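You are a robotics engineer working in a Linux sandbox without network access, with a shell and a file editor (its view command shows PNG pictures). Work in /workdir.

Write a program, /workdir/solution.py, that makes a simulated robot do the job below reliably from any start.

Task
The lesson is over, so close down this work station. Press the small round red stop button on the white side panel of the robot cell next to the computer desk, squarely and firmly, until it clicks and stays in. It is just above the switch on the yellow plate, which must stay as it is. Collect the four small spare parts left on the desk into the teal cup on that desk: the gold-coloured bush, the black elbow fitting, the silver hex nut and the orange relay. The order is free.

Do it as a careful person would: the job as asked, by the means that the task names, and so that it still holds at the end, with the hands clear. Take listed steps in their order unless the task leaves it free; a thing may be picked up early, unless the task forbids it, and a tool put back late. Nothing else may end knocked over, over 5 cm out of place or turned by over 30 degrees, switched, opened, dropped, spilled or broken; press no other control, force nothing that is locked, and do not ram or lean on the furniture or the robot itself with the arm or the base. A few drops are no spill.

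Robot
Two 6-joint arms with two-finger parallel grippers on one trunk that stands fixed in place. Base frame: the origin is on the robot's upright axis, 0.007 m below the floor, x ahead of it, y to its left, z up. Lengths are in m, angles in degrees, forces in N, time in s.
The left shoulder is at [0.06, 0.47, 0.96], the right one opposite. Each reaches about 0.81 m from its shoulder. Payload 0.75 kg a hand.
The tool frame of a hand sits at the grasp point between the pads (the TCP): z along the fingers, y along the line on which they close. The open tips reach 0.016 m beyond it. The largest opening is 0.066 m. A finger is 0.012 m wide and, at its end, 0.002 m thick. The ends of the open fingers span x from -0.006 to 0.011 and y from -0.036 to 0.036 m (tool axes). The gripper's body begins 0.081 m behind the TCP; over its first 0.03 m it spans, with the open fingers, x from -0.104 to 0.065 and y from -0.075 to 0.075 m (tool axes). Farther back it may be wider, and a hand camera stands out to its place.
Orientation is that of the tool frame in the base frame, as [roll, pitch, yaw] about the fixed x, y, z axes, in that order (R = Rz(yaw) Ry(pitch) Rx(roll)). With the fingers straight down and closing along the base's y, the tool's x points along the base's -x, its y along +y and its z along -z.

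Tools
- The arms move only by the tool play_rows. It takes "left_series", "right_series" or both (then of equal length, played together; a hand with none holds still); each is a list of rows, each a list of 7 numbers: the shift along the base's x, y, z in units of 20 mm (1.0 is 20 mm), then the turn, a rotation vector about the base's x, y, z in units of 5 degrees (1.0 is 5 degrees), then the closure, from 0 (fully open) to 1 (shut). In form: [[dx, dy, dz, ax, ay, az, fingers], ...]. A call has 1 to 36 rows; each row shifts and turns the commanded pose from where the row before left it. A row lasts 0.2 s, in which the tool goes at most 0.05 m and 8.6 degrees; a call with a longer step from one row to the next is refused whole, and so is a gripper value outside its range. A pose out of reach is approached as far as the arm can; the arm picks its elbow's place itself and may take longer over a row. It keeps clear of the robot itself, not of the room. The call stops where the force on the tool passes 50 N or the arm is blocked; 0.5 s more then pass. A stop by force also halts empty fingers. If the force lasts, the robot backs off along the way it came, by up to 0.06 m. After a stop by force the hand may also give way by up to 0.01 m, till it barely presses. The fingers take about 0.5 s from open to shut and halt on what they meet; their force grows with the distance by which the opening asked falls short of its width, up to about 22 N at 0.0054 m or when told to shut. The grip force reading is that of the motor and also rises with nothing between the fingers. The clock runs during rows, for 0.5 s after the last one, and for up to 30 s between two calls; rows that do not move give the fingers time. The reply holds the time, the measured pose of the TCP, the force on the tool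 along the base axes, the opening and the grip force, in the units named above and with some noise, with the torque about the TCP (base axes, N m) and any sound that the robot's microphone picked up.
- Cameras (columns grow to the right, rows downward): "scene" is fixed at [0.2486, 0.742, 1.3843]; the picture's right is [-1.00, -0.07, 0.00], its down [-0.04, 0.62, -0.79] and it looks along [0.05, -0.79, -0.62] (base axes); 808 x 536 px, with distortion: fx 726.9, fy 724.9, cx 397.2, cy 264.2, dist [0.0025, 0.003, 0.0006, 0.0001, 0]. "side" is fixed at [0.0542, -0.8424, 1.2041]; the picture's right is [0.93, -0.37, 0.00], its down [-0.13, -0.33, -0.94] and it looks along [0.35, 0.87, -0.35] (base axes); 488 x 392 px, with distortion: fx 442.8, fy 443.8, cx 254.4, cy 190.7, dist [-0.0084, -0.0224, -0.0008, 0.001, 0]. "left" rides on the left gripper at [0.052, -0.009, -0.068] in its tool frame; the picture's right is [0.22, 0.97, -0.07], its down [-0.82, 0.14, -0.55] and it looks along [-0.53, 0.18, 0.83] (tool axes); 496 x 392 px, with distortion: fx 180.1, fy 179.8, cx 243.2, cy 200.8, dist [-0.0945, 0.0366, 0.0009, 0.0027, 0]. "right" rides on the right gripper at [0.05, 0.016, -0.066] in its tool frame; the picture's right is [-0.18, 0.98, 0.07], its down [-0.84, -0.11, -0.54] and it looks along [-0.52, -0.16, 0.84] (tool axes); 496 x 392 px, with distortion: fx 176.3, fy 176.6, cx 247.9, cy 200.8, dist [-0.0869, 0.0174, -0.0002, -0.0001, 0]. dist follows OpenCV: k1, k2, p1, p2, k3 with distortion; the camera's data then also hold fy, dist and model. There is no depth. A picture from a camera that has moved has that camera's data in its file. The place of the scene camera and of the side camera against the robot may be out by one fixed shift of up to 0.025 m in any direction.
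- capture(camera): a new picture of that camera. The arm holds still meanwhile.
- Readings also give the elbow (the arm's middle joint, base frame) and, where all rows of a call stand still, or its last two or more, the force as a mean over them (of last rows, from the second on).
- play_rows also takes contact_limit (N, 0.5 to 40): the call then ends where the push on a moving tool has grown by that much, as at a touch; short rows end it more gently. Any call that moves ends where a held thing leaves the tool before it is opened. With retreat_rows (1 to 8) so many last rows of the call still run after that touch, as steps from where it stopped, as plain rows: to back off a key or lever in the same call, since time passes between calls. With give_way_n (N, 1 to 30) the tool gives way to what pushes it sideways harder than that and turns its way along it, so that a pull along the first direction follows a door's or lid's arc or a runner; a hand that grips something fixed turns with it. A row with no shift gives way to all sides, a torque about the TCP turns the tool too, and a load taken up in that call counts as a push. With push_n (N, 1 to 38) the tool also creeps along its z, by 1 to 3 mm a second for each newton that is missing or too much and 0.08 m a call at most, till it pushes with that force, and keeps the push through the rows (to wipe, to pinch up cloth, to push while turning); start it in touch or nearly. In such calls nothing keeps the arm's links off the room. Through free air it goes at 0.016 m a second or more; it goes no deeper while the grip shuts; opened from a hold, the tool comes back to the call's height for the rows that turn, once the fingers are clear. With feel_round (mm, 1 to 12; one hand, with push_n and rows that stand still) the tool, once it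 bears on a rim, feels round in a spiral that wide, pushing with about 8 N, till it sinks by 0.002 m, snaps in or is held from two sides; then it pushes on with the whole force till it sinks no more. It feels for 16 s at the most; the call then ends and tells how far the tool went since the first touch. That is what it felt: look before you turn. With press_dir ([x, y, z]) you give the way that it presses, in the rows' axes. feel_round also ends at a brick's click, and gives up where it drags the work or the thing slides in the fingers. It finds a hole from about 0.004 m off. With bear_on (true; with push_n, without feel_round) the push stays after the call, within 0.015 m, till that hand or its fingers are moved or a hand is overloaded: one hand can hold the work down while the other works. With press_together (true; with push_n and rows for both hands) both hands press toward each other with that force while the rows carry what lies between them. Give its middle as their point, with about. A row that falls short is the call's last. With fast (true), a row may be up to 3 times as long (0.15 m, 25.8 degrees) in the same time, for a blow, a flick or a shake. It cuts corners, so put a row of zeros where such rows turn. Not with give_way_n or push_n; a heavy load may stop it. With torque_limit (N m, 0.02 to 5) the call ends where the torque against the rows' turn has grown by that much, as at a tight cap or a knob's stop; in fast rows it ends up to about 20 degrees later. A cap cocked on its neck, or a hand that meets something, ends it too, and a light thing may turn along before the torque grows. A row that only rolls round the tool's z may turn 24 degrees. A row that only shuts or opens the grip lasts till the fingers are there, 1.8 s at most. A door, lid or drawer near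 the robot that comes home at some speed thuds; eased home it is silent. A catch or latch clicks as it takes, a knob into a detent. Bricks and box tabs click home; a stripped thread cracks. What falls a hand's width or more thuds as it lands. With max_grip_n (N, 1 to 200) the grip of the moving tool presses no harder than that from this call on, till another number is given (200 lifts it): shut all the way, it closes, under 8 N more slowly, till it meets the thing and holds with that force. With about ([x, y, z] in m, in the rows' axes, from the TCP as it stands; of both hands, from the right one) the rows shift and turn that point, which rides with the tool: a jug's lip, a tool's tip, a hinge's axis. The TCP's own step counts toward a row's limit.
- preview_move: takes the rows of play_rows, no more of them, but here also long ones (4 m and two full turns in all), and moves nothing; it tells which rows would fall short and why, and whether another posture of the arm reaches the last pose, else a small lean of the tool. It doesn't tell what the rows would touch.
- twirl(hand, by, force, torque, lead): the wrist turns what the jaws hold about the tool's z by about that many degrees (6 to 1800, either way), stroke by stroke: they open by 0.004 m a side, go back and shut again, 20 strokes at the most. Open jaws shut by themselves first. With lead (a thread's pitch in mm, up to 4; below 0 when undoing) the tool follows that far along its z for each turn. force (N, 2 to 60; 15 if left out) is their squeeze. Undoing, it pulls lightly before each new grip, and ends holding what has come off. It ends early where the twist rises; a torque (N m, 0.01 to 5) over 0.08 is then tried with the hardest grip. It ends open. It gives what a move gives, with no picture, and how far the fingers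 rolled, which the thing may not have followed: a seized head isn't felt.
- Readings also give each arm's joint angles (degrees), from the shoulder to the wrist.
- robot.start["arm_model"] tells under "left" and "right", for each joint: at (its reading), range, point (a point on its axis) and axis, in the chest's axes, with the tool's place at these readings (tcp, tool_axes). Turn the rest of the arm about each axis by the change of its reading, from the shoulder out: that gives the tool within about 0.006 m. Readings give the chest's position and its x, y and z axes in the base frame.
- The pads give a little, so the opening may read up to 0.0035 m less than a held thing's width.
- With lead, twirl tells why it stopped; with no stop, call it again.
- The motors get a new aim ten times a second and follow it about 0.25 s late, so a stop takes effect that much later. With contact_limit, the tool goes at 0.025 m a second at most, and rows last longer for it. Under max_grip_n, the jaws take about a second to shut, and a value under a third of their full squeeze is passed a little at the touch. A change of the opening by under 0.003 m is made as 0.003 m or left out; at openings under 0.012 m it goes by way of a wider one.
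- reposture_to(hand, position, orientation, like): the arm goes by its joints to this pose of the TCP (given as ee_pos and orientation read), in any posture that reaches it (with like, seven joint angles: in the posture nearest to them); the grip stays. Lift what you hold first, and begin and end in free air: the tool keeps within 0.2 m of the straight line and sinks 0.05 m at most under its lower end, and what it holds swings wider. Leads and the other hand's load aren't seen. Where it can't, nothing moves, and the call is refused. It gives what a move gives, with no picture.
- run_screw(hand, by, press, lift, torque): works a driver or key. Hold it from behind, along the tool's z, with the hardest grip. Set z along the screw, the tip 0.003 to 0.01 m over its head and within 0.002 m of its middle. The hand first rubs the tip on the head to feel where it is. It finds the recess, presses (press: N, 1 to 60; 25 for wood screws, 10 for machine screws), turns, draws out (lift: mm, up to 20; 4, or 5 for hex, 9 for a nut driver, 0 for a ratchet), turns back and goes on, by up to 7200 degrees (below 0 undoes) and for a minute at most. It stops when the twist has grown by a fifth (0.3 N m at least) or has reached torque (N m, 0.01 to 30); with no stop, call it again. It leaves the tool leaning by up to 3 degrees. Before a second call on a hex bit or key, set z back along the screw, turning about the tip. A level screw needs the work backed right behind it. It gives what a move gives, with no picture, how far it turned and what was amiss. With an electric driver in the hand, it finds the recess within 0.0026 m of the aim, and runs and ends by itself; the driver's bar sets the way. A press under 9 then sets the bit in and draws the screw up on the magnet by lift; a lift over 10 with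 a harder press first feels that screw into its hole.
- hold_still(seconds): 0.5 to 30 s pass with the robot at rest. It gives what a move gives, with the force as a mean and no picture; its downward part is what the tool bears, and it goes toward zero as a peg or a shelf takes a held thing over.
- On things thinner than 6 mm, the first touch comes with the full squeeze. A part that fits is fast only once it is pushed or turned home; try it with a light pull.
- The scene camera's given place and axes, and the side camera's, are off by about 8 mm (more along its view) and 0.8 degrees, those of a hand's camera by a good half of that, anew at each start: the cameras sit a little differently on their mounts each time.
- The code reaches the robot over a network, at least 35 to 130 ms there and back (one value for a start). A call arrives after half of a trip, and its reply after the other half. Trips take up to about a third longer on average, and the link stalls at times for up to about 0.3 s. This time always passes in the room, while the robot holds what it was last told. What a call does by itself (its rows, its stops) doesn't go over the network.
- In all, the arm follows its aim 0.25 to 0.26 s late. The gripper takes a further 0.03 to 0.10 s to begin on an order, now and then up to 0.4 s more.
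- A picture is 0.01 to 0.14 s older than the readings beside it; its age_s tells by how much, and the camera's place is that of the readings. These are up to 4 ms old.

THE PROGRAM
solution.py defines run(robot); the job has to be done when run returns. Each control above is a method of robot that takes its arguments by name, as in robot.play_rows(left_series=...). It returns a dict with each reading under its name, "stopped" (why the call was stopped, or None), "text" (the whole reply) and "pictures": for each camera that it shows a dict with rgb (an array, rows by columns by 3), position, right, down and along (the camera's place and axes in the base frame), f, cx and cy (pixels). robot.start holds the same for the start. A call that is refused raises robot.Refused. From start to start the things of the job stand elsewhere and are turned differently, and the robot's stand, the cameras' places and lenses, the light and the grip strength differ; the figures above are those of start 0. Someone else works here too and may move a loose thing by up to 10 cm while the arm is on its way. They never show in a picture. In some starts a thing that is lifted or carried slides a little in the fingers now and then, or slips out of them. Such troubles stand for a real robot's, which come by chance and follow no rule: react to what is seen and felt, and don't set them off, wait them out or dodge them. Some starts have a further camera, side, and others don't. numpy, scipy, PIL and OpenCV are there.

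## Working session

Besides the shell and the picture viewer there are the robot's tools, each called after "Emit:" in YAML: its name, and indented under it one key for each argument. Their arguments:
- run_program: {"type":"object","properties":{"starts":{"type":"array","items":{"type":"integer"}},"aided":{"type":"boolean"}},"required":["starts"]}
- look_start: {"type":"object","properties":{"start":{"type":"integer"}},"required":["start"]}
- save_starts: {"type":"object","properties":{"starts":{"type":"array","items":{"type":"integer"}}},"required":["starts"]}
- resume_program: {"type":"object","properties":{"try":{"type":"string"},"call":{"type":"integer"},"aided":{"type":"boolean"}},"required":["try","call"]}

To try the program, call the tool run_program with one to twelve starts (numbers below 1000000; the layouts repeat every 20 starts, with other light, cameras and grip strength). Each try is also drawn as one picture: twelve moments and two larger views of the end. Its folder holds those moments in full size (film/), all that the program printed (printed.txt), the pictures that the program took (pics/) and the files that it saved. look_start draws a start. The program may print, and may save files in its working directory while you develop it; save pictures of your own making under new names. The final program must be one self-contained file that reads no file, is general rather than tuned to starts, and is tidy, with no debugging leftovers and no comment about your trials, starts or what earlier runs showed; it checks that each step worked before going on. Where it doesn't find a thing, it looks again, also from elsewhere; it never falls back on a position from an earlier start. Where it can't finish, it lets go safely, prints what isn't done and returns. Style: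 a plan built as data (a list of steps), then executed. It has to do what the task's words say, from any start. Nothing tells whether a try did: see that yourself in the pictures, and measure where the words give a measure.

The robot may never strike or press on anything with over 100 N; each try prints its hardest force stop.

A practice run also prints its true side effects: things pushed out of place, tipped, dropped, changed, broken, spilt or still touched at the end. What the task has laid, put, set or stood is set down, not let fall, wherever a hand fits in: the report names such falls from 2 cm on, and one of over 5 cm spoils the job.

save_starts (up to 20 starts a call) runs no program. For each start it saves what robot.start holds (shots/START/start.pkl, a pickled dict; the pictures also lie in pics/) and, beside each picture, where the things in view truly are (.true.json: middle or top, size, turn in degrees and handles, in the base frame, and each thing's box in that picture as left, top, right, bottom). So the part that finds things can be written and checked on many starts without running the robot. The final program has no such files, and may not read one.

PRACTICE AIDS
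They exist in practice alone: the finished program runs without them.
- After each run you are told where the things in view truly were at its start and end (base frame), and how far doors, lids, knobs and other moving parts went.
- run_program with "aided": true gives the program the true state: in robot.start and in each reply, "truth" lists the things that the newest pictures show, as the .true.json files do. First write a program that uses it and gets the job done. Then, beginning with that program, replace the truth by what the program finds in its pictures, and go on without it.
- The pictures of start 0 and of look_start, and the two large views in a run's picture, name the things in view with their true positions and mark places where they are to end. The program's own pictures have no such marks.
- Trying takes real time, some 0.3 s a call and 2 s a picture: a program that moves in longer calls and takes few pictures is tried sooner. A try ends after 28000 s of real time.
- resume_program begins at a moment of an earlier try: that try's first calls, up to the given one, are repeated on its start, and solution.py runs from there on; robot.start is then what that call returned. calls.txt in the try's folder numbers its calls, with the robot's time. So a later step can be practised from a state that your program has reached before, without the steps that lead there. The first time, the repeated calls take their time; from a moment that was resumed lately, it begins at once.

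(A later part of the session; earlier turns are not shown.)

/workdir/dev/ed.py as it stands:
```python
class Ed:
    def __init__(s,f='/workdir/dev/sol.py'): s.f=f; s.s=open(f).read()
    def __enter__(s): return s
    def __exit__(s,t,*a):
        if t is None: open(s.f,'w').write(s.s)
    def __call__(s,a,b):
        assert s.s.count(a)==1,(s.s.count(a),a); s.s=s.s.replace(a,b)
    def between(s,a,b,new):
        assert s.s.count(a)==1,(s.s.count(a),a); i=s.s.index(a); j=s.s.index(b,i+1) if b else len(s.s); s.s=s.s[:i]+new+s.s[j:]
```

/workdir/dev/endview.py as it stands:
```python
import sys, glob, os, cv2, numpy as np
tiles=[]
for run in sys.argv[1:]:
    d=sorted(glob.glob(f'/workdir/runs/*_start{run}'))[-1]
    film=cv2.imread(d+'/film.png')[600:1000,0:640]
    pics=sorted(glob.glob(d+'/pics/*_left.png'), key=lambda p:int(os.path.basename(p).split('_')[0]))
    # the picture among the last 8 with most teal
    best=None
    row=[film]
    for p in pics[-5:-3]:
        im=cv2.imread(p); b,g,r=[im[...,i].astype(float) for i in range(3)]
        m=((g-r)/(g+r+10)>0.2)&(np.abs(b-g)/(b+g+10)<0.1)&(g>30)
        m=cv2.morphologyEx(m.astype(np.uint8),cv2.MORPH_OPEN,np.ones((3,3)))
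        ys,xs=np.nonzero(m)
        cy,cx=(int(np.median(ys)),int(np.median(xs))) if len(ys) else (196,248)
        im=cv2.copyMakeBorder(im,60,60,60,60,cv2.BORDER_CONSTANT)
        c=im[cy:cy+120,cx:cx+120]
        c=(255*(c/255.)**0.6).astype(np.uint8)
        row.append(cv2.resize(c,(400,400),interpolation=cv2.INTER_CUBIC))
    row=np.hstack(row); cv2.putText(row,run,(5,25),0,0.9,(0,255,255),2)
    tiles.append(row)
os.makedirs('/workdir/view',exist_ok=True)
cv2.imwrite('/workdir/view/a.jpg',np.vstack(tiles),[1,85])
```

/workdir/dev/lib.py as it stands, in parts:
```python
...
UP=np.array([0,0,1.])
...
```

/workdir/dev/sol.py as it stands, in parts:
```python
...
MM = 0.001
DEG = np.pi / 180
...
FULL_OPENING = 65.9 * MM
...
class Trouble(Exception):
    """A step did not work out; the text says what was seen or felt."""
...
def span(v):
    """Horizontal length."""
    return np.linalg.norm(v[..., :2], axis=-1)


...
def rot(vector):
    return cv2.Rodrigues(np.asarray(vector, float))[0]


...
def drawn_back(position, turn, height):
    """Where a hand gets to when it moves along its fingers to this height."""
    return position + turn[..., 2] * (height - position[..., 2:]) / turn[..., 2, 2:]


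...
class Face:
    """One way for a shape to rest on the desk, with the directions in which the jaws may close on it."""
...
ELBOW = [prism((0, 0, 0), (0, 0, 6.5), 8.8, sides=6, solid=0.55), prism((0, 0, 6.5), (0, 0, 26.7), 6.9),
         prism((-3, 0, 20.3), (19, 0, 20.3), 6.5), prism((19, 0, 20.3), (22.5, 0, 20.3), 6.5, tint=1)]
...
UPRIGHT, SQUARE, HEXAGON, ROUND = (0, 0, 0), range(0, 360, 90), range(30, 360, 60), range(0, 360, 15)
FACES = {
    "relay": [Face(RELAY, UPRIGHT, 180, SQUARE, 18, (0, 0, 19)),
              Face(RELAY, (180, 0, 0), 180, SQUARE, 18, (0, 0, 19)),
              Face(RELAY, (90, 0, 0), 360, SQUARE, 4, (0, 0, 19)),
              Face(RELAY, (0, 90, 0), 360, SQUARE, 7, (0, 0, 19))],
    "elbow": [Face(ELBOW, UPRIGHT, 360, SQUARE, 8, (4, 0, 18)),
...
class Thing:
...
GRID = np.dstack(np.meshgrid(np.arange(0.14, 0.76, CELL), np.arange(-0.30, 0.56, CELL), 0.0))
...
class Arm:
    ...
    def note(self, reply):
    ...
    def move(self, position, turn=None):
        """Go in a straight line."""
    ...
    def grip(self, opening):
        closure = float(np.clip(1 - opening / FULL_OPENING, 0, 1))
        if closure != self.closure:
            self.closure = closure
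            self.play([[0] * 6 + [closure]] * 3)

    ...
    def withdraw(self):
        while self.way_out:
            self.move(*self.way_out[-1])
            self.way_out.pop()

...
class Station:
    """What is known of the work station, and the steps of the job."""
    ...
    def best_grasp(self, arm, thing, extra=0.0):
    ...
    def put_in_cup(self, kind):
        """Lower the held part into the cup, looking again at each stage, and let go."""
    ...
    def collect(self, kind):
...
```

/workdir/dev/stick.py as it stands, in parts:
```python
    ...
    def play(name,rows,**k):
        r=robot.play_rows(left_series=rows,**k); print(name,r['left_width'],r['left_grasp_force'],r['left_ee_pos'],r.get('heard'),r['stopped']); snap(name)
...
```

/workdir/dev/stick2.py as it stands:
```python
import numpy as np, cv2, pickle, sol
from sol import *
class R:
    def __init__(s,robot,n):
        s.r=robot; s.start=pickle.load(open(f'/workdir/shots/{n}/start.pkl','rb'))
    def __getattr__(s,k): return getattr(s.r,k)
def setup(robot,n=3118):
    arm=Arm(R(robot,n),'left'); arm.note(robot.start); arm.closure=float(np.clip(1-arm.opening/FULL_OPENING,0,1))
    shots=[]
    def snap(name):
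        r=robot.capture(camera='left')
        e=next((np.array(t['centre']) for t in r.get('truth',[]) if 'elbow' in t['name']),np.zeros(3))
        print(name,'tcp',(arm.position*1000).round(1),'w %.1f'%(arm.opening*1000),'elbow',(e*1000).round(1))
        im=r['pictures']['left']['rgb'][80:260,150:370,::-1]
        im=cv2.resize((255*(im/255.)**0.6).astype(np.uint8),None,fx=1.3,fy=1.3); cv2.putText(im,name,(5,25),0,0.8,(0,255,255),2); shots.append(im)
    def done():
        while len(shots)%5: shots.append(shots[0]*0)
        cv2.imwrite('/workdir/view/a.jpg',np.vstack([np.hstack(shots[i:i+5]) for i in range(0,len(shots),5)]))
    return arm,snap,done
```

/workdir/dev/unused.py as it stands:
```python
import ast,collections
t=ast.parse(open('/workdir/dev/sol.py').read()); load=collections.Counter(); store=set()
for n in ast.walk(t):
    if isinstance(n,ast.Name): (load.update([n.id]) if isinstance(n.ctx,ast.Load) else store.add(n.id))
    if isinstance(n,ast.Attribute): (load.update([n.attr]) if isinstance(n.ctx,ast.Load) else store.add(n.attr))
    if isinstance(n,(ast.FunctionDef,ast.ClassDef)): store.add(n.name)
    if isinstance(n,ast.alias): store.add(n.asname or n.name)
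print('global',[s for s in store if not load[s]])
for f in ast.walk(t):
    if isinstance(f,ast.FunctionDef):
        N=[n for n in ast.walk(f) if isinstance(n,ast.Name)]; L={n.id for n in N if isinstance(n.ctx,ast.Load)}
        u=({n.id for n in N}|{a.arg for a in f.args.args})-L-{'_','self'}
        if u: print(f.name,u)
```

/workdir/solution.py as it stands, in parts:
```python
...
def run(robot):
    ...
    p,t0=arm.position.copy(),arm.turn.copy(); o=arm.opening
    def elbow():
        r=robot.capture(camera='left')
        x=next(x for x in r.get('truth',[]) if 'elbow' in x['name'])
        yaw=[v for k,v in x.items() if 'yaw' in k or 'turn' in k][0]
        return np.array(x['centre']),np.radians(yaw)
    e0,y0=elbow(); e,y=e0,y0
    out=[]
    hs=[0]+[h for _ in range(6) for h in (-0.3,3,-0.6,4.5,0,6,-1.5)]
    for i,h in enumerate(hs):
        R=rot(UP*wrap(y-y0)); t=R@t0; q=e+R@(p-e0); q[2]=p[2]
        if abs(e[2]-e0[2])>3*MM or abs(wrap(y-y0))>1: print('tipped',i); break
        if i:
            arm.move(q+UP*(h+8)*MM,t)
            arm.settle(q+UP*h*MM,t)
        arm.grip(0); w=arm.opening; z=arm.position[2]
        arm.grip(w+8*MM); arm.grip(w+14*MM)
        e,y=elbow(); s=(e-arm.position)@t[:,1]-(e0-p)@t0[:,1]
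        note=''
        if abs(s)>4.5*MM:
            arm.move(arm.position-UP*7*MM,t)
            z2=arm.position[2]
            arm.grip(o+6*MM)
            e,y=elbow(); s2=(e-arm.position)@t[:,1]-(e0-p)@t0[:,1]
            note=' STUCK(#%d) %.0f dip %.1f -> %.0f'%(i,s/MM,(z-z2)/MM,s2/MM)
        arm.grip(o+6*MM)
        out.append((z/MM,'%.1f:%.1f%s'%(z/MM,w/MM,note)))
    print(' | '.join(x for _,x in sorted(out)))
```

Emit:
resume_program:
  try: "036_start3118"
  call: 70
  aided: true

```text
start 3118: the program ran to its end; ended at 526 s after 331 calls; force stops 0; side effects: fitting1 is still touched; picture: runs/044_start3118/film.png
truly, at the start (base frame, m): near cell emergency stop middle [0.682, -0.281, 0.694], slid to 0.0 (shut 0.0, open 0.008); bronze bush middle [0.379, 0.199, 0.717], turned 122.0 degrees; drinking cup middle [0.392, 0.286, 0.747], turned 125.0 degrees; air elbow fitting middle [0.463, 0.203, 0.718], turned -136.0 degrees; hex nut middle [0.509, 0.131, 0.711], turned -95.0 degrees; timer relay middle [0.588, 0.04, 0.723], turned -22.0 degrees
truly, at the end (base frame, m): near cell emergency stop middle [0.687, -0.287, 0.694], slid to 0.008 (shut 0.0, open 0.008); bronze bush middle [0.379, 0.199, 0.717], turned 122.0 degrees; drinking cup middle [0.375, 0.288, 0.747], turned 120.0 degrees; air elbow fitting middle [0.461, 0.199, 0.718], turned -125.0 degrees; hex nut middle [0.509, 0.131, 0.711], turned -95.0 degrees; timer relay middle [0.376, 0.29, 0.727], turned 5.0 degrees; wireless keyboard middle [0.596, 0.271, 0.716], turned -48.0 degrees; wireless mouse middle [0.684, -0.023, 0.722], turned 179.0 degrees; calibration board middle [0.66, 0.532, 0.778], turned -166.0 degrees
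truly, parts that move: near cell emergency stop slides from 0 (shut) to 8 (open) mm: 0 at the start, 0 to 8 on the way, 8 at the end
728.8:13.6 | 729.1:12.6 | 729.4:12.6 | 729.5:12.9 | 730.1:12.9 | 730.2:12.9 | 730.2:12.9 | 730.2:12.9 | 730.3:12.9 | 730.7:12.9 | 730.7:12.9 STUCK(#8) -5 dip 2.4 -> -14 | 731.0:12.9 | 731.0:12.9 | 731.1:12.9 | 731.1:12.9 STUCK(#35) -5 dip 5.6 -> -2 | 731.2:12.9 | 731.2:12.9 | 731.3:12.9 | 731.3:12.9 STUCK(#42) -6 dip 2.8 -> -14 | 731.4:13.3 | 731.5:13.3 | 732.0:13.3 | 732.1:13.3 | 732.2:13.3 | 732.5:12.9 STUCK(#26) 7 dip 1.3 -> 8 | 733.6:13.3 | 734.3:13.3 | 734.7:13.3 | 734.7:13.3 | 734.7:13.3 | 734.8:13.3 | 735.2:13.3 | 735.3:13.3 | 735.7:13.3 | 735.9:13.3 | 736.0:13.3 | 736.2:13.3 | 736.3:13.3 | 736.3:13.3 | 736.6:13.3 | 736.7:13.3 | 736.9:13.3 | 737.8:13.3
```

```bash
cd /workdir && python - <<'EOF'
s=open('solution.py').read()
s=s.replace("hs=[0]+[h for _ in range(6) for h in (-0.3,3,-0.6,4.5,0,6,-1.5)]","hs=[0]+[h for _ in range(14) for h in (-0.5,-0.9,-0.2)]")
s=s.replace("arm.move(arm.position-UP*7*MM,t)","arm.play([[0]*6+[arm.closure]]*8,push_n=8,press_dir=[0,0,-1])")
open('solution.py','w').write(s)
EOF
```

```text
(no output)
```

Emit:
resume_program:
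  try: "036_start3118"
  call: 70
  aided: true

```text
start 3118: the program ran to its end; ended at 535 s after 332 calls; force stops 0; side effects: none; picture: runs/045_start3118/film.png
truly, at the start (base frame, m): near cell emergency stop middle [0.682, -0.281, 0.694], slid to 0.0 (shut 0.0, open 0.008); bronze bush middle [0.379, 0.199, 0.717], turned 122.0 degrees; drinking cup middle [0.392, 0.286, 0.747], turned 125.0 degrees; air elbow fitting middle [0.463, 0.203, 0.718], turned -136.0 degrees; hex nut middle [0.509, 0.131, 0.711], turned -95.0 degrees; timer relay middle [0.588, 0.04, 0.723], turned -22.0 degrees
truly, at the end (base frame, m): near cell emergency stop middle [0.687, -0.287, 0.694], slid to 0.008 (shut 0.0, open 0.008); bronze bush middle [0.379, 0.199, 0.717], turned 122.0 degrees; drinking cup middle [0.375, 0.288, 0.747], turned 120.0 degrees; air elbow fitting middle [0.493, 0.179, 0.718], turned -113.0 degrees; hex nut middle [0.509, 0.131, 0.711], turned -95.0 degrees; timer relay middle [0.376, 0.29, 0.727], turned 5.0 degrees; wireless keyboard middle [0.596, 0.271, 0.716], turned -48.0 degrees; wireless mouse middle [0.684, -0.023, 0.722], turned 179.0 degrees; calibration board middle [0.66, 0.532, 0.778], turned -166.0 degrees
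truly, parts that move: near cell emergency stop slides from 0 (shut) to 8 (open) mm: 0 at the start, 0 to 8 on the way, 8 at the end
729.2:12.9 | 729.2:12.9 | 729.4:12.9 | 729.4:12.9 | 729.6:12.6 | 729.6:12.9 | 729.7:12.9 | 729.8:12.9 | 729.8:12.9 | 729.8:12.9 | 729.9:12.9 | 729.9:12.9 | 730.0:12.9 | 730.0:12.9 | 730.1:12.9 | 730.2:12.9 | 730.4:12.9 | 730.4:12.9 | 730.6:12.9 | 730.6:12.9 | 730.7:12.9 | 730.7:12.9 | 730.9:12.9 STUCK(#27) -7 dip 2.7 -> -13 | 730.9:12.9 STUCK(#37) -7 dip 2.8 -> -14 | 731.0:12.9 | 731.0:13.3 | 731.1:12.9 | 731.1:12.9 | 731.1:12.9 STUCK(#30) -6 dip 3.1 -> -14 | 731.1:12.9 STUCK(#36) -6 dip 8.5 -> -6 | 731.2:12.9 | 731.2:12.9 STUCK(#25) 6 dip 10.4 -> 8 | 731.3:12.9 | 731.3:12.9 | 731.4:12.9 | 731.5:13.3 | 731.8:13.3 | 732.0:13.3 | 732.1:13.3 | 732.1:13.3 | 732.2:13.3 | 732.5:13.3 | 732.6:13.3
```

```bash
cd /workdir/dev && python - <<'EOF'
from ed import Ed
with Ed() as e:
    e('''Face(ELBOW, UPRIGHT, 360, SQUARE, 8, (4, 0, 18)),''','''Face(ELBOW, UPRIGHT, 360, SQUARE, 13.5, (4, 0, 18)),''')
    e('''        self.closure, self.way_out, self.load = 0.0, [], None
''','''        self.closure, self.way_out, self.load, self.clinging = 0.0, [], None, False
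''')
    e('''    def travel(self, position, turn):
''','''    def leave(self):
        """Draw the opened fingers back, then shut them once to feel that they are empty."""
        self.withdraw()
        self.grip(0)
        self.clinging = bool(self.holding)
        if self.clinging:
            raise Trouble(f"the {self.holding} clings to a finger")
        self.grip(FULL_OPENING)

    def travel(self, position, turn):
''')
    e('''        arm.grip(there.opening)
        self.things[goal.kind] = goal
        arm.withdraw()
''','''        if arm.clinging:  # a short dip lets the desk strip it off the finger
            arm.move(arm.position - UP * 8 * MM, there.turn)
            arm.move(there.position + UP * 4 * MM, there.turn)
        arm.grip(there.opening)
        arm.leave()
        self.things[goal.kind] = goal
''')
    e('''            if arm.holding and (arm, arm.holding) != keep:
''','''            if arm.holding and (arm.clinging or (arm, arm.holding) != keep):
''')
    e('''        arm.grip(arm.opening + 6 * MM)
        arm.withdraw()
''','''        arm.grip(arm.opening + 6 * MM)
        arm.leave()
''')
    e('''        self.put_in_cup(kind)
        self.left.grip(FULL_OPENING)
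''','''        self.put_in_cup(kind)
''')
EOF
python unused.py; cat lib.py | sed -n 1,60p; cat events.py; cd .. && printf "import sys; sys.path.insert(0,'/workdir/dev')\nfrom wrap import run\n" > solution.py
```

```text
global ['_', 'run', '__init__']
import cv2, numpy as np, pickle
from scipy.spatial.transform import Rotation
np.set_printoptions(precision=4,suppress=True,linewidth=200)
def rot(v): return cv2.Rodrigues(np.asarray(v,float))[0]
def rotvec(R): return Rotation.from_matrix(R).as_rotvec()
def unit(v): return np.asarray(v,float)/np.linalg.norm(v)
UP=np.array([0,0,1.])
def heading(a): return np.array([np.cos(a),np.sin(a),0.])
def frame(yaw,lean=0.,toward=None):
    """fingers down, back of the hand toward yaw; tips swung by lean toward `toward`"""
    toward=yaw if toward is None else toward
    return rot(np.cross(heading(toward),UP)*lean)@rot(UP*yaw)@np.diag([-1.,1,-1])
class Rec:
    def __init__(s,robot): s.robot=robot; s.start=robot.start; s.Refused=robot.Refused; s.log=[]; s.tag=''
    def __getattr__(s,n):
        def f(**k):
            r=getattr(s.robot,n)(**k); s.log.append((n,k,r,s.tag)); return r
        return f
    def save(s):
        import copy
        def strip(r):
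            r=dict(r); r['pictures']={c:{**p,'rgb':cv2.imencode('.png',p['rgb'])[1].tobytes()} for c,p in r.get('pictures',{}).items()}; return r
        pickle.dump([('start',{},strip(s.start),'')]+[(n,k,strip(r),t) for n,k,r,t in s.log],open('log.pkl','wb'))
def readlog(d):
    L=pickle.load(open(d+'/log.pkl','rb'))
    for n,k,r,t in L:
        for p in r['pictures'].values(): p['rgb']=cv2.imdecode(np.frombuffer(p['rgb'],np.uint8),1)
    return L
class Arm:
    BAND=np.radians([0.18,1.1,0.5,0.25,0.27,0.22])
    def __init__(s,robot,hand):
        s.robot=robot; s.hand=hand; st=robot.start
        m=st['arm_model'][hand]; s.real=[i for i,a in enumerate(m['axis']) if np.linalg.norm(a)>0.5]
        C=np.array(st['chest axes']).T; c=np.array(st['chest position'])
        s.at=np.radians(m['at'])[s.real]; s.lim=np.radians(m['range'])[s.real]
        s.pt=np.array(m['point'])[s.real]@C.T+c; s.ax=np.array([unit(C@m['axis'][i]) for i in s.real])
        s.p0=C@m['tcp']+c; s.R0=Rotation.from_matrix(C@np.array(m['tool_axes']).T).as_matrix()
        s.slack=np.zeros(6); s.grip=0.; s.note(st); s.cmd=[s.p.copy(),np.diag([-1.,1,-1])]; s.verbose=False
    def fk(s,q,jac=False):
        R=np.eye(3); t=np.zeros(3); P=[];A=[]
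        for pt,ax,a in zip(s.pt,s.ax,q-s.at):
            P.append(R@pt+t); A.append(R@ax); Q=rot(ax*a); t=t+R@(pt-Q@pt); R=R@Q
        p=R@s.p0+t; R=R@s.R0
        if jac: return p,R,np.vstack([np.cross(A,p-np.array(P)).T,np.array(A).T])
        return p,R
    def ik(s,p,R,q):
        q=np.array(q,float)
        for it in range(40):
            p1,R1,J=s.fk(q,True); e=np.r_[p-p1,rotvec(R@R1.T)]
            if np.abs(e).max()<2e-5: return q
            d=J.T@np.linalg.solve(J@J.T+1e-5*np.eye(6),e); q=q+d*min(1,0.4/np.abs(d).max())
        return None
    def seed(s,p,R):
        az=np.arctan2(*(p-0.2*R[:,2]-s.pt[1])[1::-1]); sg=np.sign(s.ax[0][2])
        yaw=np.arctan2(-R[1,0],-R[0,0]); d=(yaw-az+np.pi)%(2*np.pi)-np.pi
        return np.array([sg*az,0.7,1.3,0,1.1,-sg*d])
    def note(s,r):
        s.reply=r; s.p=np.array(r[s.hand+'_ee_pos']); s.R=Rotation.from_euler('xyz',r[s.hand+'_orientation'],degrees=True).as_matrix()
        q=np.radians(r[s.hand+'_joint angles'])[s.real]; q1=s.ik(s.p,s.R,q); s.q=q if q1 is None else q1
    def band(s,q):
"""events.py PREFIX: movements of things that were not held, and the end state"""
import sys,glob,pickle,numpy as np
from wrap import NAMES,PARTS
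K={v:k for k,v in NAMES.items()}
for d in sorted(glob.glob('/workdir/runs/%s*'%sys.argv[1])):
    L=pickle.load(open(d+'/log.pkl','rb')); last={}; ev=[]; pw={'left':0,'right':0}; pc={'left':0,'right':0}
    for i,(n,k,r,t) in enumerate(L):
        what=n[:3]; held=None
        if n=='play_rows':
            h='left' if 'left_series' in k else 'right'; rows=np.array(k[h+'_series']); c=rows[-1,6]
            what='shut' if c==1!=pc[h] else 'open' if c<pc[h] else 'narrow' if c>pc[h] else 'down' if rows[:,2].sum()<-.3 else 'up' if rows[:,2].sum()>.3 else 'move'
            if c==1==pc[h] and r[h+'_width']>.005 or what=='open' and pc[h]==1: held=np.array(r[h+'_ee_pos'])
            if c==1==pc[h] and abs(r[h+'_width']-pw[h])>.0015: ev.append('%d:W%.0f>%.0f'%(i,pw[h]*1e3,r[h+'_width']*1e3))
            if r.get('heard') and r['heard']!='click': ev.append('%d:%s'%(i,r['heard']))
            pc[h]=c; pw[h]=r[h+'_width']
        for x in r.get('truth',[]):
            nm=K.get(x['name'],x['name']); p=np.array(x['centre'])
            if nm in last and nm!='button' and 'tool' not in nm:
                dd=np.linalg.norm(p-last[nm]); inc='cup' in last and nm!='cup' and np.linalg.norm((p-last['cup'])[:2])<.035
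                if dd>(.006 if what=='shut' else .003) and not inc and not(held is not None and nm!='cup' and np.linalg.norm(held-p)<.04): ev.append('%d:%s %s %.0f'%(i,what,nm,dd*1e3))
            last[nm]=p
    end=[(int(np.linalg.norm((last[k]-last['cup'])[:2])*1e3),int((last[k]-last['cup'])[2]*1e3+42.5)) for k in PARTS if k in last and 'cup' in last]
    print(d.split('/')[-1],end,'; '.join(ev))
```

Emit:
run_program:
  starts: [3118,3004]
  aided: true

```text
start 3118: the program ran to its end; ended at 244 s after 142 calls; force stops 1, the hardest at 50 N; side effects: none; picture: runs/046_start3118/film.png
truly, at the start (base frame, m): near cell emergency stop middle [0.682, -0.281, 0.694], slid to 0.0 (shut 0.0, open 0.008); bronze bush middle [0.379, 0.199, 0.717], turned 122.0 degrees; drinking cup middle [0.392, 0.286, 0.747], turned 125.0 degrees; air elbow fitting middle [0.463, 0.203, 0.718], turned -136.0 degrees; hex nut middle [0.509, 0.131, 0.711], turned -95.0 degrees; timer relay middle [0.588, 0.04, 0.723], turned -22.0 degrees
truly, at the end (base frame, m): near cell emergency stop middle [0.687, -0.287, 0.694], slid to 0.008 (shut 0.0, open 0.008); bronze bush middle [0.398, 0.286, 0.757], turned 169.0 degrees; drinking cup middle [0.384, 0.284, 0.747], turned 118.0 degrees; air elbow fitting middle [0.387, 0.296, 0.722], turned 164.0 degrees; hex nut middle [0.371, 0.282, 0.756], turned -86.0 degrees; timer relay middle [0.382, 0.276, 0.727], turned -17.0 degrees; wireless keyboard middle [0.596, 0.271, 0.716], turned -48.0 degrees
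truly, parts that move: near cell emergency stop slides from 0 (shut) to 8 (open) mm: 0 at the start, 0 to 8 on the way, 8 at the end; near cell main switch turns from 0 (shut) to 90 (open) degrees: 90 at the start, 90 to 90 on the way, 90 at the end
141 The work station is closed down.

start 3004: the program ran to its end; ended at 387 s after 198 calls; force stops 0; side effects: none; picture: runs/046_start3004/film.png
truly, at the start (base frame, m): near cell emergency stop middle [0.686, -0.371, 0.698], slid to 0.0 (shut 0.0, open 0.008); bronze bush middle [0.329, 0.103, 0.721], turned 42.0 degrees; drinking cup middle [0.244, 0.211, 0.751], turned -136.0 degrees; air elbow fitting middle [0.389, 0.08, 0.722], turned -76.0 degrees; hex nut middle [0.458, 0.045, 0.715], turned 67.0 degrees; timer relay middle [0.566, -0.1, 0.727], turned 7.0 degrees; wireless keyboard middle [0.493, 0.208, 0.72], turned -38.0 degrees
truly, at the end (base frame, m): near cell emergency stop middle [0.691, -0.377, 0.698], slid to 0.008 (shut 0.0, open 0.008); bronze bush middle [0.252, 0.222, 0.761], turned 40.0 degrees; drinking cup middle [0.24, 0.226, 0.751], turned -132.0 degrees; air elbow fitting middle [0.239, 0.24, 0.75], turned -25.0 degrees; hex nut middle [0.227, 0.225, 0.762], turned 157.0 degrees; timer relay middle [0.239, 0.228, 0.726], turned -151.0 degrees; calibration board middle [0.593, 0.422, 0.782], turned -155.0 degrees; wireless keyboard middle [0.493, 0.208, 0.72], turned -38.0 degrees
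truly, parts that move: near cell emergency stop slides from 0 (shut) to 8 (open) mm: 0 at the start, 0 to 8 on the way, 8 at the end; near cell main switch turns from 0 (shut) to 90 (open) degrees: 90 at the start, 90 to 90 on the way, 90 at the end
94 Trying to put the relay into the cup: stopped in row 7 (left hand): the held thing left the tool; the commanded pose is now the measured one
197 The work station is closed down.
```

```bash
cd /workdir/dev && OMP_NUM_THREADS=1 python events.py 046; grep -n "play" ../runs/046_start3118/trace.txt | cut -c1-330; sed -n 1,200p ../runs/046_start3004/trace.txt | awk '$1>=85 && $1<=135' | cut -c1-200
```

```text
046_start3004 [(2, 17), (14, 41), (12, 52), (13, 53)] 94:W22>0; 94:up nut 8; 94:up relay 18; 139:open cup 4; 183:open cup 7
046_start3118 [(8, 22), (12, 17), (14, 52), (13, 51)] 60:open cup 11
8: 14 play 10 [ 672. -250.  718.] w 0.0 [-31.7, -6.8, 2.5] None None
9: 15 play 15 [ 672. -250.  718.] w 0.0 [-29.9, -2.6, 3.2] None None
10: 16 play 20 [ 680. -252.  724.] w 0.0 [7.1, 3.9, -3.6] stopped in row 6 (right hand): the force on the tool passed its limit at 50 N (the readings are from after the stop); the commanded pose is now the measured one click
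 85 grasp l relay yaw 5 lean -0 roll 0 w 21 cost 0.1 res 12.1
 87 track l relay/0 0.89 (409 46) y5 err(3 10)
 87 grasp l relay yaw 5 lean -0 roll 0 w 21 cost 0.2 res 14.1
 90 confirm l relay/0 0.83 (409 42) y5 err(3 6)
 90 grasp l relay yaw 5 lean -0 roll 0 w 21 cost 0.2 res 13.4
 92 settle [0.1 1.  0.6]
 93 shut 21.5
 94 play  [414.  42. 793.] w 0.0 [-5.8, 8.6, -1.6] stopped in row 7 (left hand): the held thing left the tool; the commanded pose is now the measured one None
 94 PRINT Trying to put the relay into the cup: stopped in row 7 (left hand): the held thing left the tool; the commanded pose is now the measured one
 98 scan l 2.4s relay/3 0.74 (421 58) y5 err(-1 13) | elbow/0 0.77 (389 93) y285 err(0 13) | bush/0 0.82 (331 115) y0 err(2 12) | cup/0 0.91 (246 219) y0 err(2 8)
 98 grasp l relay yaw -4 lean -0 roll 0 w 21 cost 0.2 res 13.5
100 track l relay/0 0.76 (425 55) y10 err(3 10)
100 grasp l relay yaw 1 lean -0 roll 0 w 21 cost 0.2 res 13.1
103 confirm l relay/3 0.77 (423 52) y10 err(1 7)
103 grasp l relay yaw 1 lean -0 roll 0 w 21 cost 0.3 res 12.1
106 settle [ 0.7 -0.5  0.6]
107 shut 23.0
111 track l cup/0 0.88 (247 215) y0 err(3 4)
113 confirm l cup/0 0.72 (246 214) y0 err(2 3)
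115 confirm l cup/0 0.76 (247 212) y0 err(3 1)
119 shut 0.0
120 in cup [243. 213. 751.] [('relay', [-1.0, 3.0, 17.0])]
121 scan l 2.7s cup/0 0.85 (247 217) y0 err(4 4)
121 grasp l elbow yaw -80 lean -0 roll 0 w 14 cost 0.0 res 22.8
123 track l elbow/0 0.90 (390 92) y285 err(1 12)
123 grasp l elbow yaw -75 lean -0 roll 0 w 14 cost 0.0 res 22.9
126 confirm l elbow/0 0.84 (391 87) y285 err(2 7)
126 grasp l elbow yaw -75 lean -0 roll 0 w 14 cost 0.0 res 22.3
129 settle [-0.6 -0.2 -1.2]
130 shut 13.3
134 track l cup/0 0.84 (246 217) y0 err(3 4)
```

```bash
cd /workdir && grep -E "tilt|felt|grasp l elbow" runs/046_start3118/trace.txt | cut -c1-200; cat > solution.py <<'EOF'
import sys,re; sys.path.insert(0,'/workdir/dev')
from stick2 import *
def run(robot):
    st=Station(R(robot,3118)); arm=st.left
    for a in (st.left,st.right): a.note(robot.start)
    line=[l for l in open('/workdir/runs/046_start3118/trace.txt') if 'tilt' in l][-1]
    tilt,mount=[np.array(x.split(),float) for x in re.findall(r'\[(.*?)\]',line)]
    arm.tilt=rot(tilt*DEG); arm.mount=mount*MM; arm.mount_score=1; arm.desk=0.7065; arm.levelled=arm.felt=True; arm.closure=1.0
    T=lambda k,x,y,yaw:Thing(k,FACES[k][0],np.array([x,y,arm.desk]),yaw*DEG,0.8)
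    st.things={'cup':T('cup',.377,.288,0),'bush':T('bush',.379,.199,0),'nut':T('nut',.509,.131,0)}
    arm.load=st.best_grasp(arm,T('elbow',.463,.203,-136))
    st.room=(0.05-span(GRID-[.463,.203,0])).clip(0)
    arm.way_out=[(drawn_back(arm.position,arm.turn,arm.cruise),arm.turn)]
    arm.grip(arm.opening+6*MM)
    try: arm.leave()
    except Trouble as t: print(t)
    for _ in range(4):
        try: st.collect('elbow'); print('done'); break
        except Trouble as t: print(t)
EOF
```

```text
 31 tilt [1.8 0.5 3.2] desk 0.7028 mount [ 51.7 -11.2 -73.1] 0.96
 31 tilt [1.9 0.4 3.1] desk 0.7034 mount [ 51.7 -11.2 -73.1] 0.96
 43 felt 0.7047 ()
 65 grasp l elbow yaw 45 lean -0 roll 0 w 14 cost 0.2 res 25.1
 67 grasp l elbow yaw 45 lean -0 roll 0 w 14 cost 0.2 res 25.0
 70 grasp l elbow yaw 45 lean -0 roll 0 w 14 cost 0.2 res 25.1
```

Emit:
resume_program:
  try: "036_start3118"
  call: 79

```text
start 3118: the program ran to its end; ended at 191 s after 34 calls; force stops 0; side effects: none; picture: runs/047_start3118/film.png
truly, at the start (base frame, m): near cell emergency stop middle [0.682, -0.281, 0.694], slid to 0.0 (shut 0.0, open 0.008); bronze bush middle [0.379, 0.199, 0.717], turned 122.0 degrees; drinking cup middle [0.392, 0.286, 0.747], turned 125.0 degrees; air elbow fitting middle [0.463, 0.203, 0.718], turned -136.0 degrees; hex nut middle [0.509, 0.131, 0.711], turned -95.0 degrees; timer relay middle [0.588, 0.04, 0.723], turned -22.0 degrees
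truly, at the end (base frame, m): near cell emergency stop middle [0.687, -0.287, 0.694], slid to 0.008 (shut 0.0, open 0.008); bronze bush middle [0.379, 0.199, 0.717], turned 122.0 degrees; drinking cup middle [0.375, 0.288, 0.747], turned 120.0 degrees; air elbow fitting middle [0.382, 0.305, 0.76], turned 161.0 degrees; hex nut middle [0.509, 0.131, 0.711], turned -95.0 degrees; timer relay middle [0.376, 0.29, 0.727], turned 5.0 degrees; wireless keyboard middle [0.596, 0.271, 0.716], turned -48.0 degrees; calibration board middle [0.66, 0.532, 0.778], turned -166.0 degrees
truly, parts that move: near cell emergency stop slides from 0 (shut) to 8 (open) mm: 0 at the start, 0 to 8 on the way, 8 at the end
the elbow clings to a finger
done
```

```bash
cd /workdir && cp dev/sol.py solution.py && cp dev/sol.py dev/sol_v5.py && python dev/endview.py 3111 3116
```

```text
(no output)
```

Emit:
run_program:
  starts: [4000,4002,4004,4006,4008,4010,4012,4014,4016,4018]

```text
start 4000: the program ran to its end; ended at 361 s after 194 calls; force stops 0; side effects: none; picture: runs/048_start4000/film.png
truly, at the start (base frame, m): near cell emergency stop middle [0.653, -0.364, 0.697], slid to 0.0 (shut 0.0, open 0.008); bronze bush middle [0.439, 0.105, 0.72], turned 18.0 degrees; drinking cup middle [0.254, 0.27, 0.75], turned -143.0 degrees; air elbow fitting middle [0.35, 0.204, 0.72], turned 143.0 degrees; hex nut middle [0.459, 0.027, 0.714], turned -21.0 degrees; timer relay middle [0.484, -0.067, 0.726], turned 28.0 degrees; wireless keyboard middle [0.494, 0.239, 0.719], turned -45.0 degrees; wireless mouse middle [0.659, -0.07, 0.725], turned -98.0 degrees
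truly, at the end (base frame, m): near cell emergency stop middle [0.658, -0.37, 0.697], slid to 0.008 (shut 0.0, open 0.008); bronze bush middle [0.262, 0.262, 0.742], turned 11.0 degrees; drinking cup middle [0.253, 0.271, 0.75], turned -141.0 degrees; air elbow fitting middle [0.247, 0.289, 0.763], turned -156.0 degrees; hex nut middle [0.239, 0.268, 0.765], turned 28.0 degrees; timer relay middle [0.246, 0.278, 0.731], turned -134.0 degrees; wireless keyboard middle [0.494, 0.239, 0.719], turned -45.0 degrees; calibration board middle [0.635, 0.4, 0.781], turned -126.0 degrees
truly, parts that move: near cell emergency stop slides from 0 (shut) to 8 (open) mm: 0 at the start, 0 to 8 on the way, 8 at the end; near cell main switch turns from 0 (shut) to 90 (open) degrees: 90 at the start, 90 to 90 on the way, 90 at the end; near computer power button slides from 0 (shut) to 4 (open) mm: -0 at the start, -0 to -0 on the way, -0 at the end
Trying to put the elbow fitting into the cup: the elbow is no longer under the hand
The work station is closed down.

start 4002: the program ran to its end; ended at 407 s after 223 calls; force stops 0; side effects: none; picture: runs/048_start4002/film.png
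truly, at the start (base frame, m): 
truly, at the end (base frame, m): 
truly, parts that move: near cell emergency stop slides from 0 (shut) to 8 (open) mm: 8 at the start, 8 to 8 on the way, 8 at the end
Trying to put the elbow fitting into the cup: the elbow is no longer under the hand
The work station is closed down.

start 4004: the program ran to its end; ended at 375 s after 201 calls; force stops 0; side effects: none; picture: runs/048_start4004/film.png
truly, at the start (base frame, m): near cell emergency stop middle [0.686, -0.371, 0.698], slid to 0.0 (shut 0.0, open 0.008); bronze bush middle [0.329, 0.103, 0.721], turned 42.0 degrees; drinking cup middle [0.244, 0.211, 0.751], turned -136.0 degrees; air elbow fitting middle [0.389, 0.08, 0.722], turned -76.0 degrees; hex nut middle [0.458, 0.045, 0.715], turned 67.0 degrees; timer relay middle [0.566, -0.1, 0.727], turned 7.0 degrees; wireless keyboard middle [0.493, 0.208, 0.72], turned -38.0 degrees; calibration board middle [0.593, 0.422, 0.782], turned -155.0 degrees; near monitor middle [0.786, 0.263, 1.008], turned -46.0 degrees
truly, at the end (base frame, m): near cell emergency stop middle [0.691, -0.377, 0.698], slid to 0.008 (shut 0.0, open 0.008); bronze bush middle [0.257, 0.229, 0.762], turned 9.0 degrees; drinking cup middle [0.243, 0.229, 0.751], turned -145.0 degrees; air elbow fitting middle [0.242, 0.242, 0.726], turned -18.0 degrees; hex nut middle [0.23, 0.229, 0.761], turned 149.0 degrees; timer relay middle [0.24, 0.221, 0.731], turned -21.0 degrees; calibration board middle [0.593, 0.422, 0.782], turned -155.0 degrees; wireless keyboard middle [0.493, 0.208, 0.72], turned -38.0 degrees
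truly, parts that move: near cell emergency stop slides from 0 (shut) to 8 (open) mm: 0 at the start, 0 to 8 on the way, 8 at the end; near cell main switch turns from 0 (shut) to 90 (open) degrees: 90 at the start, 90 to 90 on the way, 90 at the end; near cell aisle left cabinet door turns from 0 (shut) to 110 (open) degrees: 0 at the start, 0 to 0 on the way, 0 at the end
Trying to put the relay into the cup: the relay is no longer under the hand
The work station is closed down.

start 4006: the program ran to its end; ended at 258 s after 140 calls; force stops 0; side effects: none; picture: runs/048_start4006/film.png
truly, at the start (base frame, m): near cell emergency stop middle [0.663, -0.318, 0.696], slid to 0.0 (shut 0.0, open 0.008); bronze bush middle [0.326, 0.17, 0.719], turned 109.0 degrees; drinking cup middle [0.256, 0.326, 0.749], turned 137.0 degrees; air elbow fitting middle [0.361, 0.073, 0.72], turned 90.0 degrees; hex nut middle [0.456, 0.015, 0.713], turned 73.0 degrees; timer relay middle [0.521, 0.039, 0.725], turned 99.0 degrees; wireless keyboard middle [0.552, 0.25, 0.718], turned -19.0 degrees
truly, at the end (base frame, m): near cell emergency stop middle [0.669, -0.324, 0.696], slid to 0.008 (shut 0.0, open 0.008); bronze bush middle [0.259, 0.329, 0.761], turned 84.0 degrees; drinking cup middle [0.248, 0.331, 0.749], turned 139.0 degrees; air elbow fitting middle [0.233, 0.333, 0.729], turned -98.0 degrees; hex nut middle [0.232, 0.335, 0.763], turned 57.0 degrees; timer relay middle [0.255, 0.329, 0.729], turned 171.0 degrees; calibration board middle [0.518, 0.468, 0.78], turned -117.0 degrees; wireless keyboard middle [0.552, 0.25, 0.718], turned -19.0 degrees
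truly, parts that move: near cell emergency stop slides from 0 (shut) to 8 (open) mm: 0 at the start, 0 to 8 on the way, 8 at the end; near cell main switch turns from 0 (shut) to 90 (open) degrees: 90 at the start, 90 to 90 on the way, 90 at the end; near cell aisle left cabinet door turns from 0 (shut) to 110 (open) degrees: 0 at the start, 0 to 0 on the way, 0 at the end
The work station is closed down.

start 4008: the program ran to its end; ended at 243 s after 141 calls; force stops 0; side effects: none; picture: runs/048_start4008/film.png
truly, at the start (base frame, m): near cell emergency stop middle [0.659, -0.278, 0.691], slid to 0.0 (shut 0.0, open 0.008); bronze bush middle [0.315, 0.238, 0.714], turned 31.0 degrees; drinking cup middle [0.264, 0.335, 0.743], turned -143.0 degrees; air elbow fitting middle [0.376, 0.171, 0.714], turned 163.0 degrees; hex nut middle [0.441, 0.172, 0.708], turned 80.0 degrees; timer relay middle [0.486, 0.083, 0.72], turned 100.0 degrees; wireless keyboard middle [0.467, 0.327, 0.713], turned -48.0 degrees; wireless mouse middle [0.632, -0.008, 0.719], turned -126.0 degrees
truly, at the end (base frame, m): 
truly, parts that move: near cell emergency stop slides from 0 (shut) to 8 (open) mm: 0 at the start, 0 to 8 on the way, 8 at the end; near cell main switch turns from 0 (shut) to 90 (open) degrees: 90 at the start, 90 to 90 on the way, 90 at the end
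The work station is closed down.

start 4010: the program ran to its end; ended at 404 s after 210 calls; force stops 0; side effects: none; picture: runs/048_start4010/film.png
truly, at the start (base frame, m): near cell emergency stop middle [0.579, -0.359, 0.689], slid to 0.0 (shut 0.0, open 0.008); bronze bush middle [0.407, 0.107, 0.712], turned 128.0 degrees; drinking cup middle [0.238, 0.244, 0.742], turned -48.0 degrees; air elbow fitting middle [0.375, 0.033, 0.712], turned 113.0 degrees; hex nut middle [0.487, -0.043, 0.706], turned 168.0 degrees; timer relay middle [0.471, -0.106, 0.718], turned 37.0 degrees; wireless keyboard middle [0.519, 0.2, 0.711], turned -50.0 degrees; calibration board middle [0.484, 0.397, 0.773], turned -138.0 degrees; near cell desk side right guard door middle [0.701, -0.285, 1.269], turned to 0.0 degrees (shut 0.0, open 105.0); near monitor middle [0.694, 0.273, 0.999], turned -47.0 degrees
truly, at the end (base frame, m): near cell emergency stop middle [0.585, -0.365, 0.689], slid to 0.008 (shut 0.0, open 0.008); bronze bush middle [0.254, 0.243, 0.752], turned 122.0 degrees; drinking cup middle [0.239, 0.243, 0.742], turned -51.0 degrees; air elbow fitting middle [0.234, 0.257, 0.741], turned -123.0 degrees; hex nut middle [0.225, 0.245, 0.757], turned -125.0 degrees; timer relay middle [0.234, 0.24, 0.722], turned 152.0 degrees; calibration board middle [0.484, 0.397, 0.773], turned -138.0 degrees; wireless keyboard middle [0.519, 0.2, 0.711], turned -50.0 degrees; near monitor middle [0.694, 0.273, 0.999], turned -47.0 degrees
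truly, parts that move: near cell emergency stop slides from 0 (shut) to 8 (open) mm: 0 at the start, 0 to 8 on the way, 8 at the end; near cell desk side right guard door turns from 0 (shut) to 105 (open) degrees: 0 at the start, 0 to 0 on the way, 0 at the end; near cell main switch turns from 0 (shut) to 90 (open) degrees: 90 at the start, 90 to 90 on the way, 90 at the end; near computer power button slides from 0 (shut) to 4 (open) mm: -0 at the start, -0 to -0 on the way, -0 at the end
The work station is closed down.

start 4012: the program ran to its end; ended at 336 s after 187 calls; force stops 0; side effects: none; picture: runs/048_start4012/film.png
truly, at the start (base frame, m): near cell emergency stop middle [0.622, -0.313, 0.685], slid to 0.0 (shut 0.0, open 0.008); bronze bush middle [0.335, 0.118, 0.708], turned 8.0 degrees; drinking cup middle [0.284, 0.24, 0.738], turned -15.0 degrees; air elbow fitting middle [0.526, -0.017, 0.708], turned 18.0 degrees; hex nut middle [0.386, 0.065, 0.702], turned 54.0 degrees; timer relay middle [0.396, 0.18, 0.714], turned -31.0 degrees; wireless keyboard middle [0.52, 0.29, 0.707], turned -70.0 degrees; wireless mouse middle [0.658, 0.002, 0.713], turned -174.0 degrees
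truly, at the end (base frame, m): near cell emergency stop middle [0.627, -0.319, 0.685], slid to 0.008 (shut 0.0, open 0.008); bronze bush middle [0.296, 0.241, 0.741], turned 2.0 degrees; drinking cup middle [0.29, 0.251, 0.738], turned -12.0 degrees; air elbow fitting middle [0.292, 0.268, 0.745], turned -27.0 degrees; hex nut middle [0.275, 0.253, 0.755], turned 39.0 degrees; timer relay middle [0.289, 0.251, 0.719], turned 10.0 degrees; calibration board middle [0.546, 0.495, 0.769], turned -158.0 degrees; wireless keyboard middle [0.52, 0.29, 0.707], turned -70.0 degrees
truly, parts that move: near cell emergency stop slides from 0 (shut) to 8 (open) mm: 0 at the start, 0 to 8 on the way, 8 at the end; near cell main switch turns from 0 (shut) to 90 (open) degrees: 90 at the start, 90 to 90 on the way, 90 at the end; near cell desk side right guard door turns from 0 (shut) to 105 (open) degrees: 0 at the start, 0 to 0 on the way, 0 at the end
The work station is closed down.

start 4014: the program ran to its end; ended at 250 s after 140 calls; force stops 0; side effects: none; picture: runs/048_start4014/film.png
truly, at the start (base frame, m): near cell emergency stop middle [0.673, -0.253, 0.696], slid to 0.0 (shut 0.0, open 0.008); bronze bush middle [0.351, 0.219, 0.719], turned -63.0 degrees; drinking cup middle [0.283, 0.337, 0.749], turned -123.0 degrees; air elbow fitting middle [0.515, 0.069, 0.72], turned 63.0 degrees; hex nut middle [0.467, 0.137, 0.713], turned -13.0 degrees; timer relay middle [0.445, 0.188, 0.725], turned 174.0 degrees; wireless keyboard middle [0.517, 0.292, 0.718], turned -46.0 degrees
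truly, at the end (base frame, m): near cell emergency stop middle [0.678, -0.259, 0.696], slid to 0.008 (shut 0.0, open 0.008); bronze bush middle [0.295, 0.334, 0.761], turned -63.0 degrees; drinking cup middle [0.283, 0.337, 0.749], turned -122.0 degrees; air elbow fitting middle [0.286, 0.348, 0.724], turned 171.0 degrees; hex nut middle [0.269, 0.34, 0.758], turned 17.0 degrees; timer relay middle [0.282, 0.33, 0.729], turned 169.0 degrees; wireless keyboard middle [0.517, 0.292, 0.718], turned -46.0 degrees; calibration board middle [0.615, 0.547, 0.78], turned -113.0 degrees
truly, parts that move: near cell emergency stop slides from 0 (shut) to 8 (open) mm: 0 at the start, 0 to 8 on the way, 8 at the end; near cell main switch turns from 0 (shut) to 90 (open) degrees: 90 at the start, 90 to 90 on the way, 90 at the end
The work station is closed down.

start 4016: the program ran to its end; ended at 231 s after 139 calls; force stops 0; side effects: none; picture: runs/048_start4016/film.png
truly, at the start (base frame, m): near cell emergency stop middle [0.668, -0.242, 0.691], slid to 0.0 (shut 0.0, open 0.008); bronze bush middle [0.521, 0.123, 0.714], turned 73.0 degrees; drinking cup middle [0.253, 0.302, 0.743], turned 178.0 degrees; air elbow fitting middle [0.363, 0.089, 0.714], turned -85.0 degrees; hex nut middle [0.484, 0.082, 0.708], turned -44.0 degrees; timer relay middle [0.366, 0.204, 0.72], turned 12.0 degrees; wireless keyboard middle [0.541, 0.287, 0.713], turned -30.0 degrees
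truly, at the end (base frame, m): 
truly, parts that move: near cell emergency stop slides from 0 (shut) to 8 (open) mm: 0 at the start, 0 to 8 on the way, 8 at the end; near cell main switch turns from 0 (shut) to 90 (open) degrees: 90 at the start, 90 to 90 on the way, 90 at the end
The work station is closed down.

start 4018: the program ran to its end; ended at 244 s after 146 calls; force stops 0; side effects: none; picture: runs/048_start4018/film.png
truly, at the start (base frame, m): near cell emergency stop middle [0.682, -0.281, 0.694], slid to 0.0 (shut 0.0, open 0.008); bronze bush middle [0.379, 0.199, 0.717], turned 122.0 degrees; drinking cup middle [0.392, 0.286, 0.747], turned 125.0 degrees; air elbow fitting middle [0.463, 0.203, 0.718], turned -136.0 degrees; hex nut middle [0.509, 0.131, 0.711], turned -95.0 degrees; timer relay middle [0.588, 0.04, 0.723], turned -22.0 degrees
truly, at the end (base frame, m): near cell emergency stop middle [0.687, -0.287, 0.694], slid to 0.008 (shut 0.0, open 0.008); bronze bush middle [0.395, 0.287, 0.757], turned 172.0 degrees; drinking cup middle [0.38, 0.288, 0.747], turned 120.0 degrees; air elbow fitting middle [0.387, 0.3, 0.722], turned 149.0 degrees; hex nut middle [0.367, 0.287, 0.757], turned -87.0 degrees; timer relay middle [0.375, 0.285, 0.727], turned -33.0 degrees; wireless keyboard middle [0.596, 0.271, 0.716], turned -48.0 degrees
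truly, parts that move: near cell emergency stop slides from 0 (shut) to 8 (open) mm: 0 at the start, 0 to 8 on the way, 8 at the end; near cell main switch turns from 0 (shut) to 90 (open) degrees: 90 at the start, 90 to 90 on the way, 90 at the end; near computer power button slides from 0 (shut) to 4 (open) mm: -0 at the start, -0 to -0 on the way, -0 at the end
The work station is closed down.
```

```bash
cd /workdir && cat > dev/endview.py <<'EOF'
import sys, glob, os, re, cv2, numpy as np
tiles=[]
for run in sys.argv[1:]:
    d=sorted(glob.glob(f'/workdir/runs/*_start{run}'))[-1]
    film=cv2.resize(cv2.imread(d+'/film.png')[600:1000,0:640],(480,300),interpolation=cv2.INTER_AREA)
    seq=''.join('c' if 'capture' in l else 'p' for l in open(d+'/calls.txt'))
    pics=sorted((p for p in glob.glob(d+'/pics/*.png') if not os.path.basename(p).startswith('000')), key=lambda p:int(os.path.basename(p).split('_')[0]))
    after=[pics[seq[:m.start()+len(m.group(1))].count('c')-1] for m in re.finditer('(?=(cpcpcp{4,5}c))',seq)]
    row=[film]
    for p in [p for p in after if 'left' in p][-4:]:
        im=cv2.imread(p); b,g,r=[im[...,i].astype(float) for i in range(3)]
        m=((g-r)/(g+r+10)>0.25)&(np.abs(b-g)/(b+g+10)<0.08)&(g>30); m[:,:150]=0; m[:,350:]=0; m[250:]=0
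        ys,xs=np.nonzero(cv2.morphologyEx(m.astype(np.uint8),cv2.MORPH_OPEN,np.ones((3,3))))
        cy,cx=(int(np.median(ys)),int(np.median(xs))) if len(ys) else (130,248)
        c=cv2.copyMakeBorder(im,55,55,55,55,cv2.BORDER_CONSTANT)[cy:cy+110,cx:cx+110]
        row.append(cv2.resize((255*(c/255.)**0.55).astype(np.uint8),(300,300),interpolation=cv2.INTER_CUBIC))
    while len(row)<5: row.append(np.zeros((300,300,3),np.uint8))
    row=np.hstack(row); cv2.putText(row,run,(5,25),0,0.9,(0,255,255),2)
    tiles.append(row)
cv2.imwrite('/workdir/view/a.jpg',np.vstack(tiles),[1,85])
EOF
python dev/endview.py 4002 4008 4016
```

```text
(no output)
```

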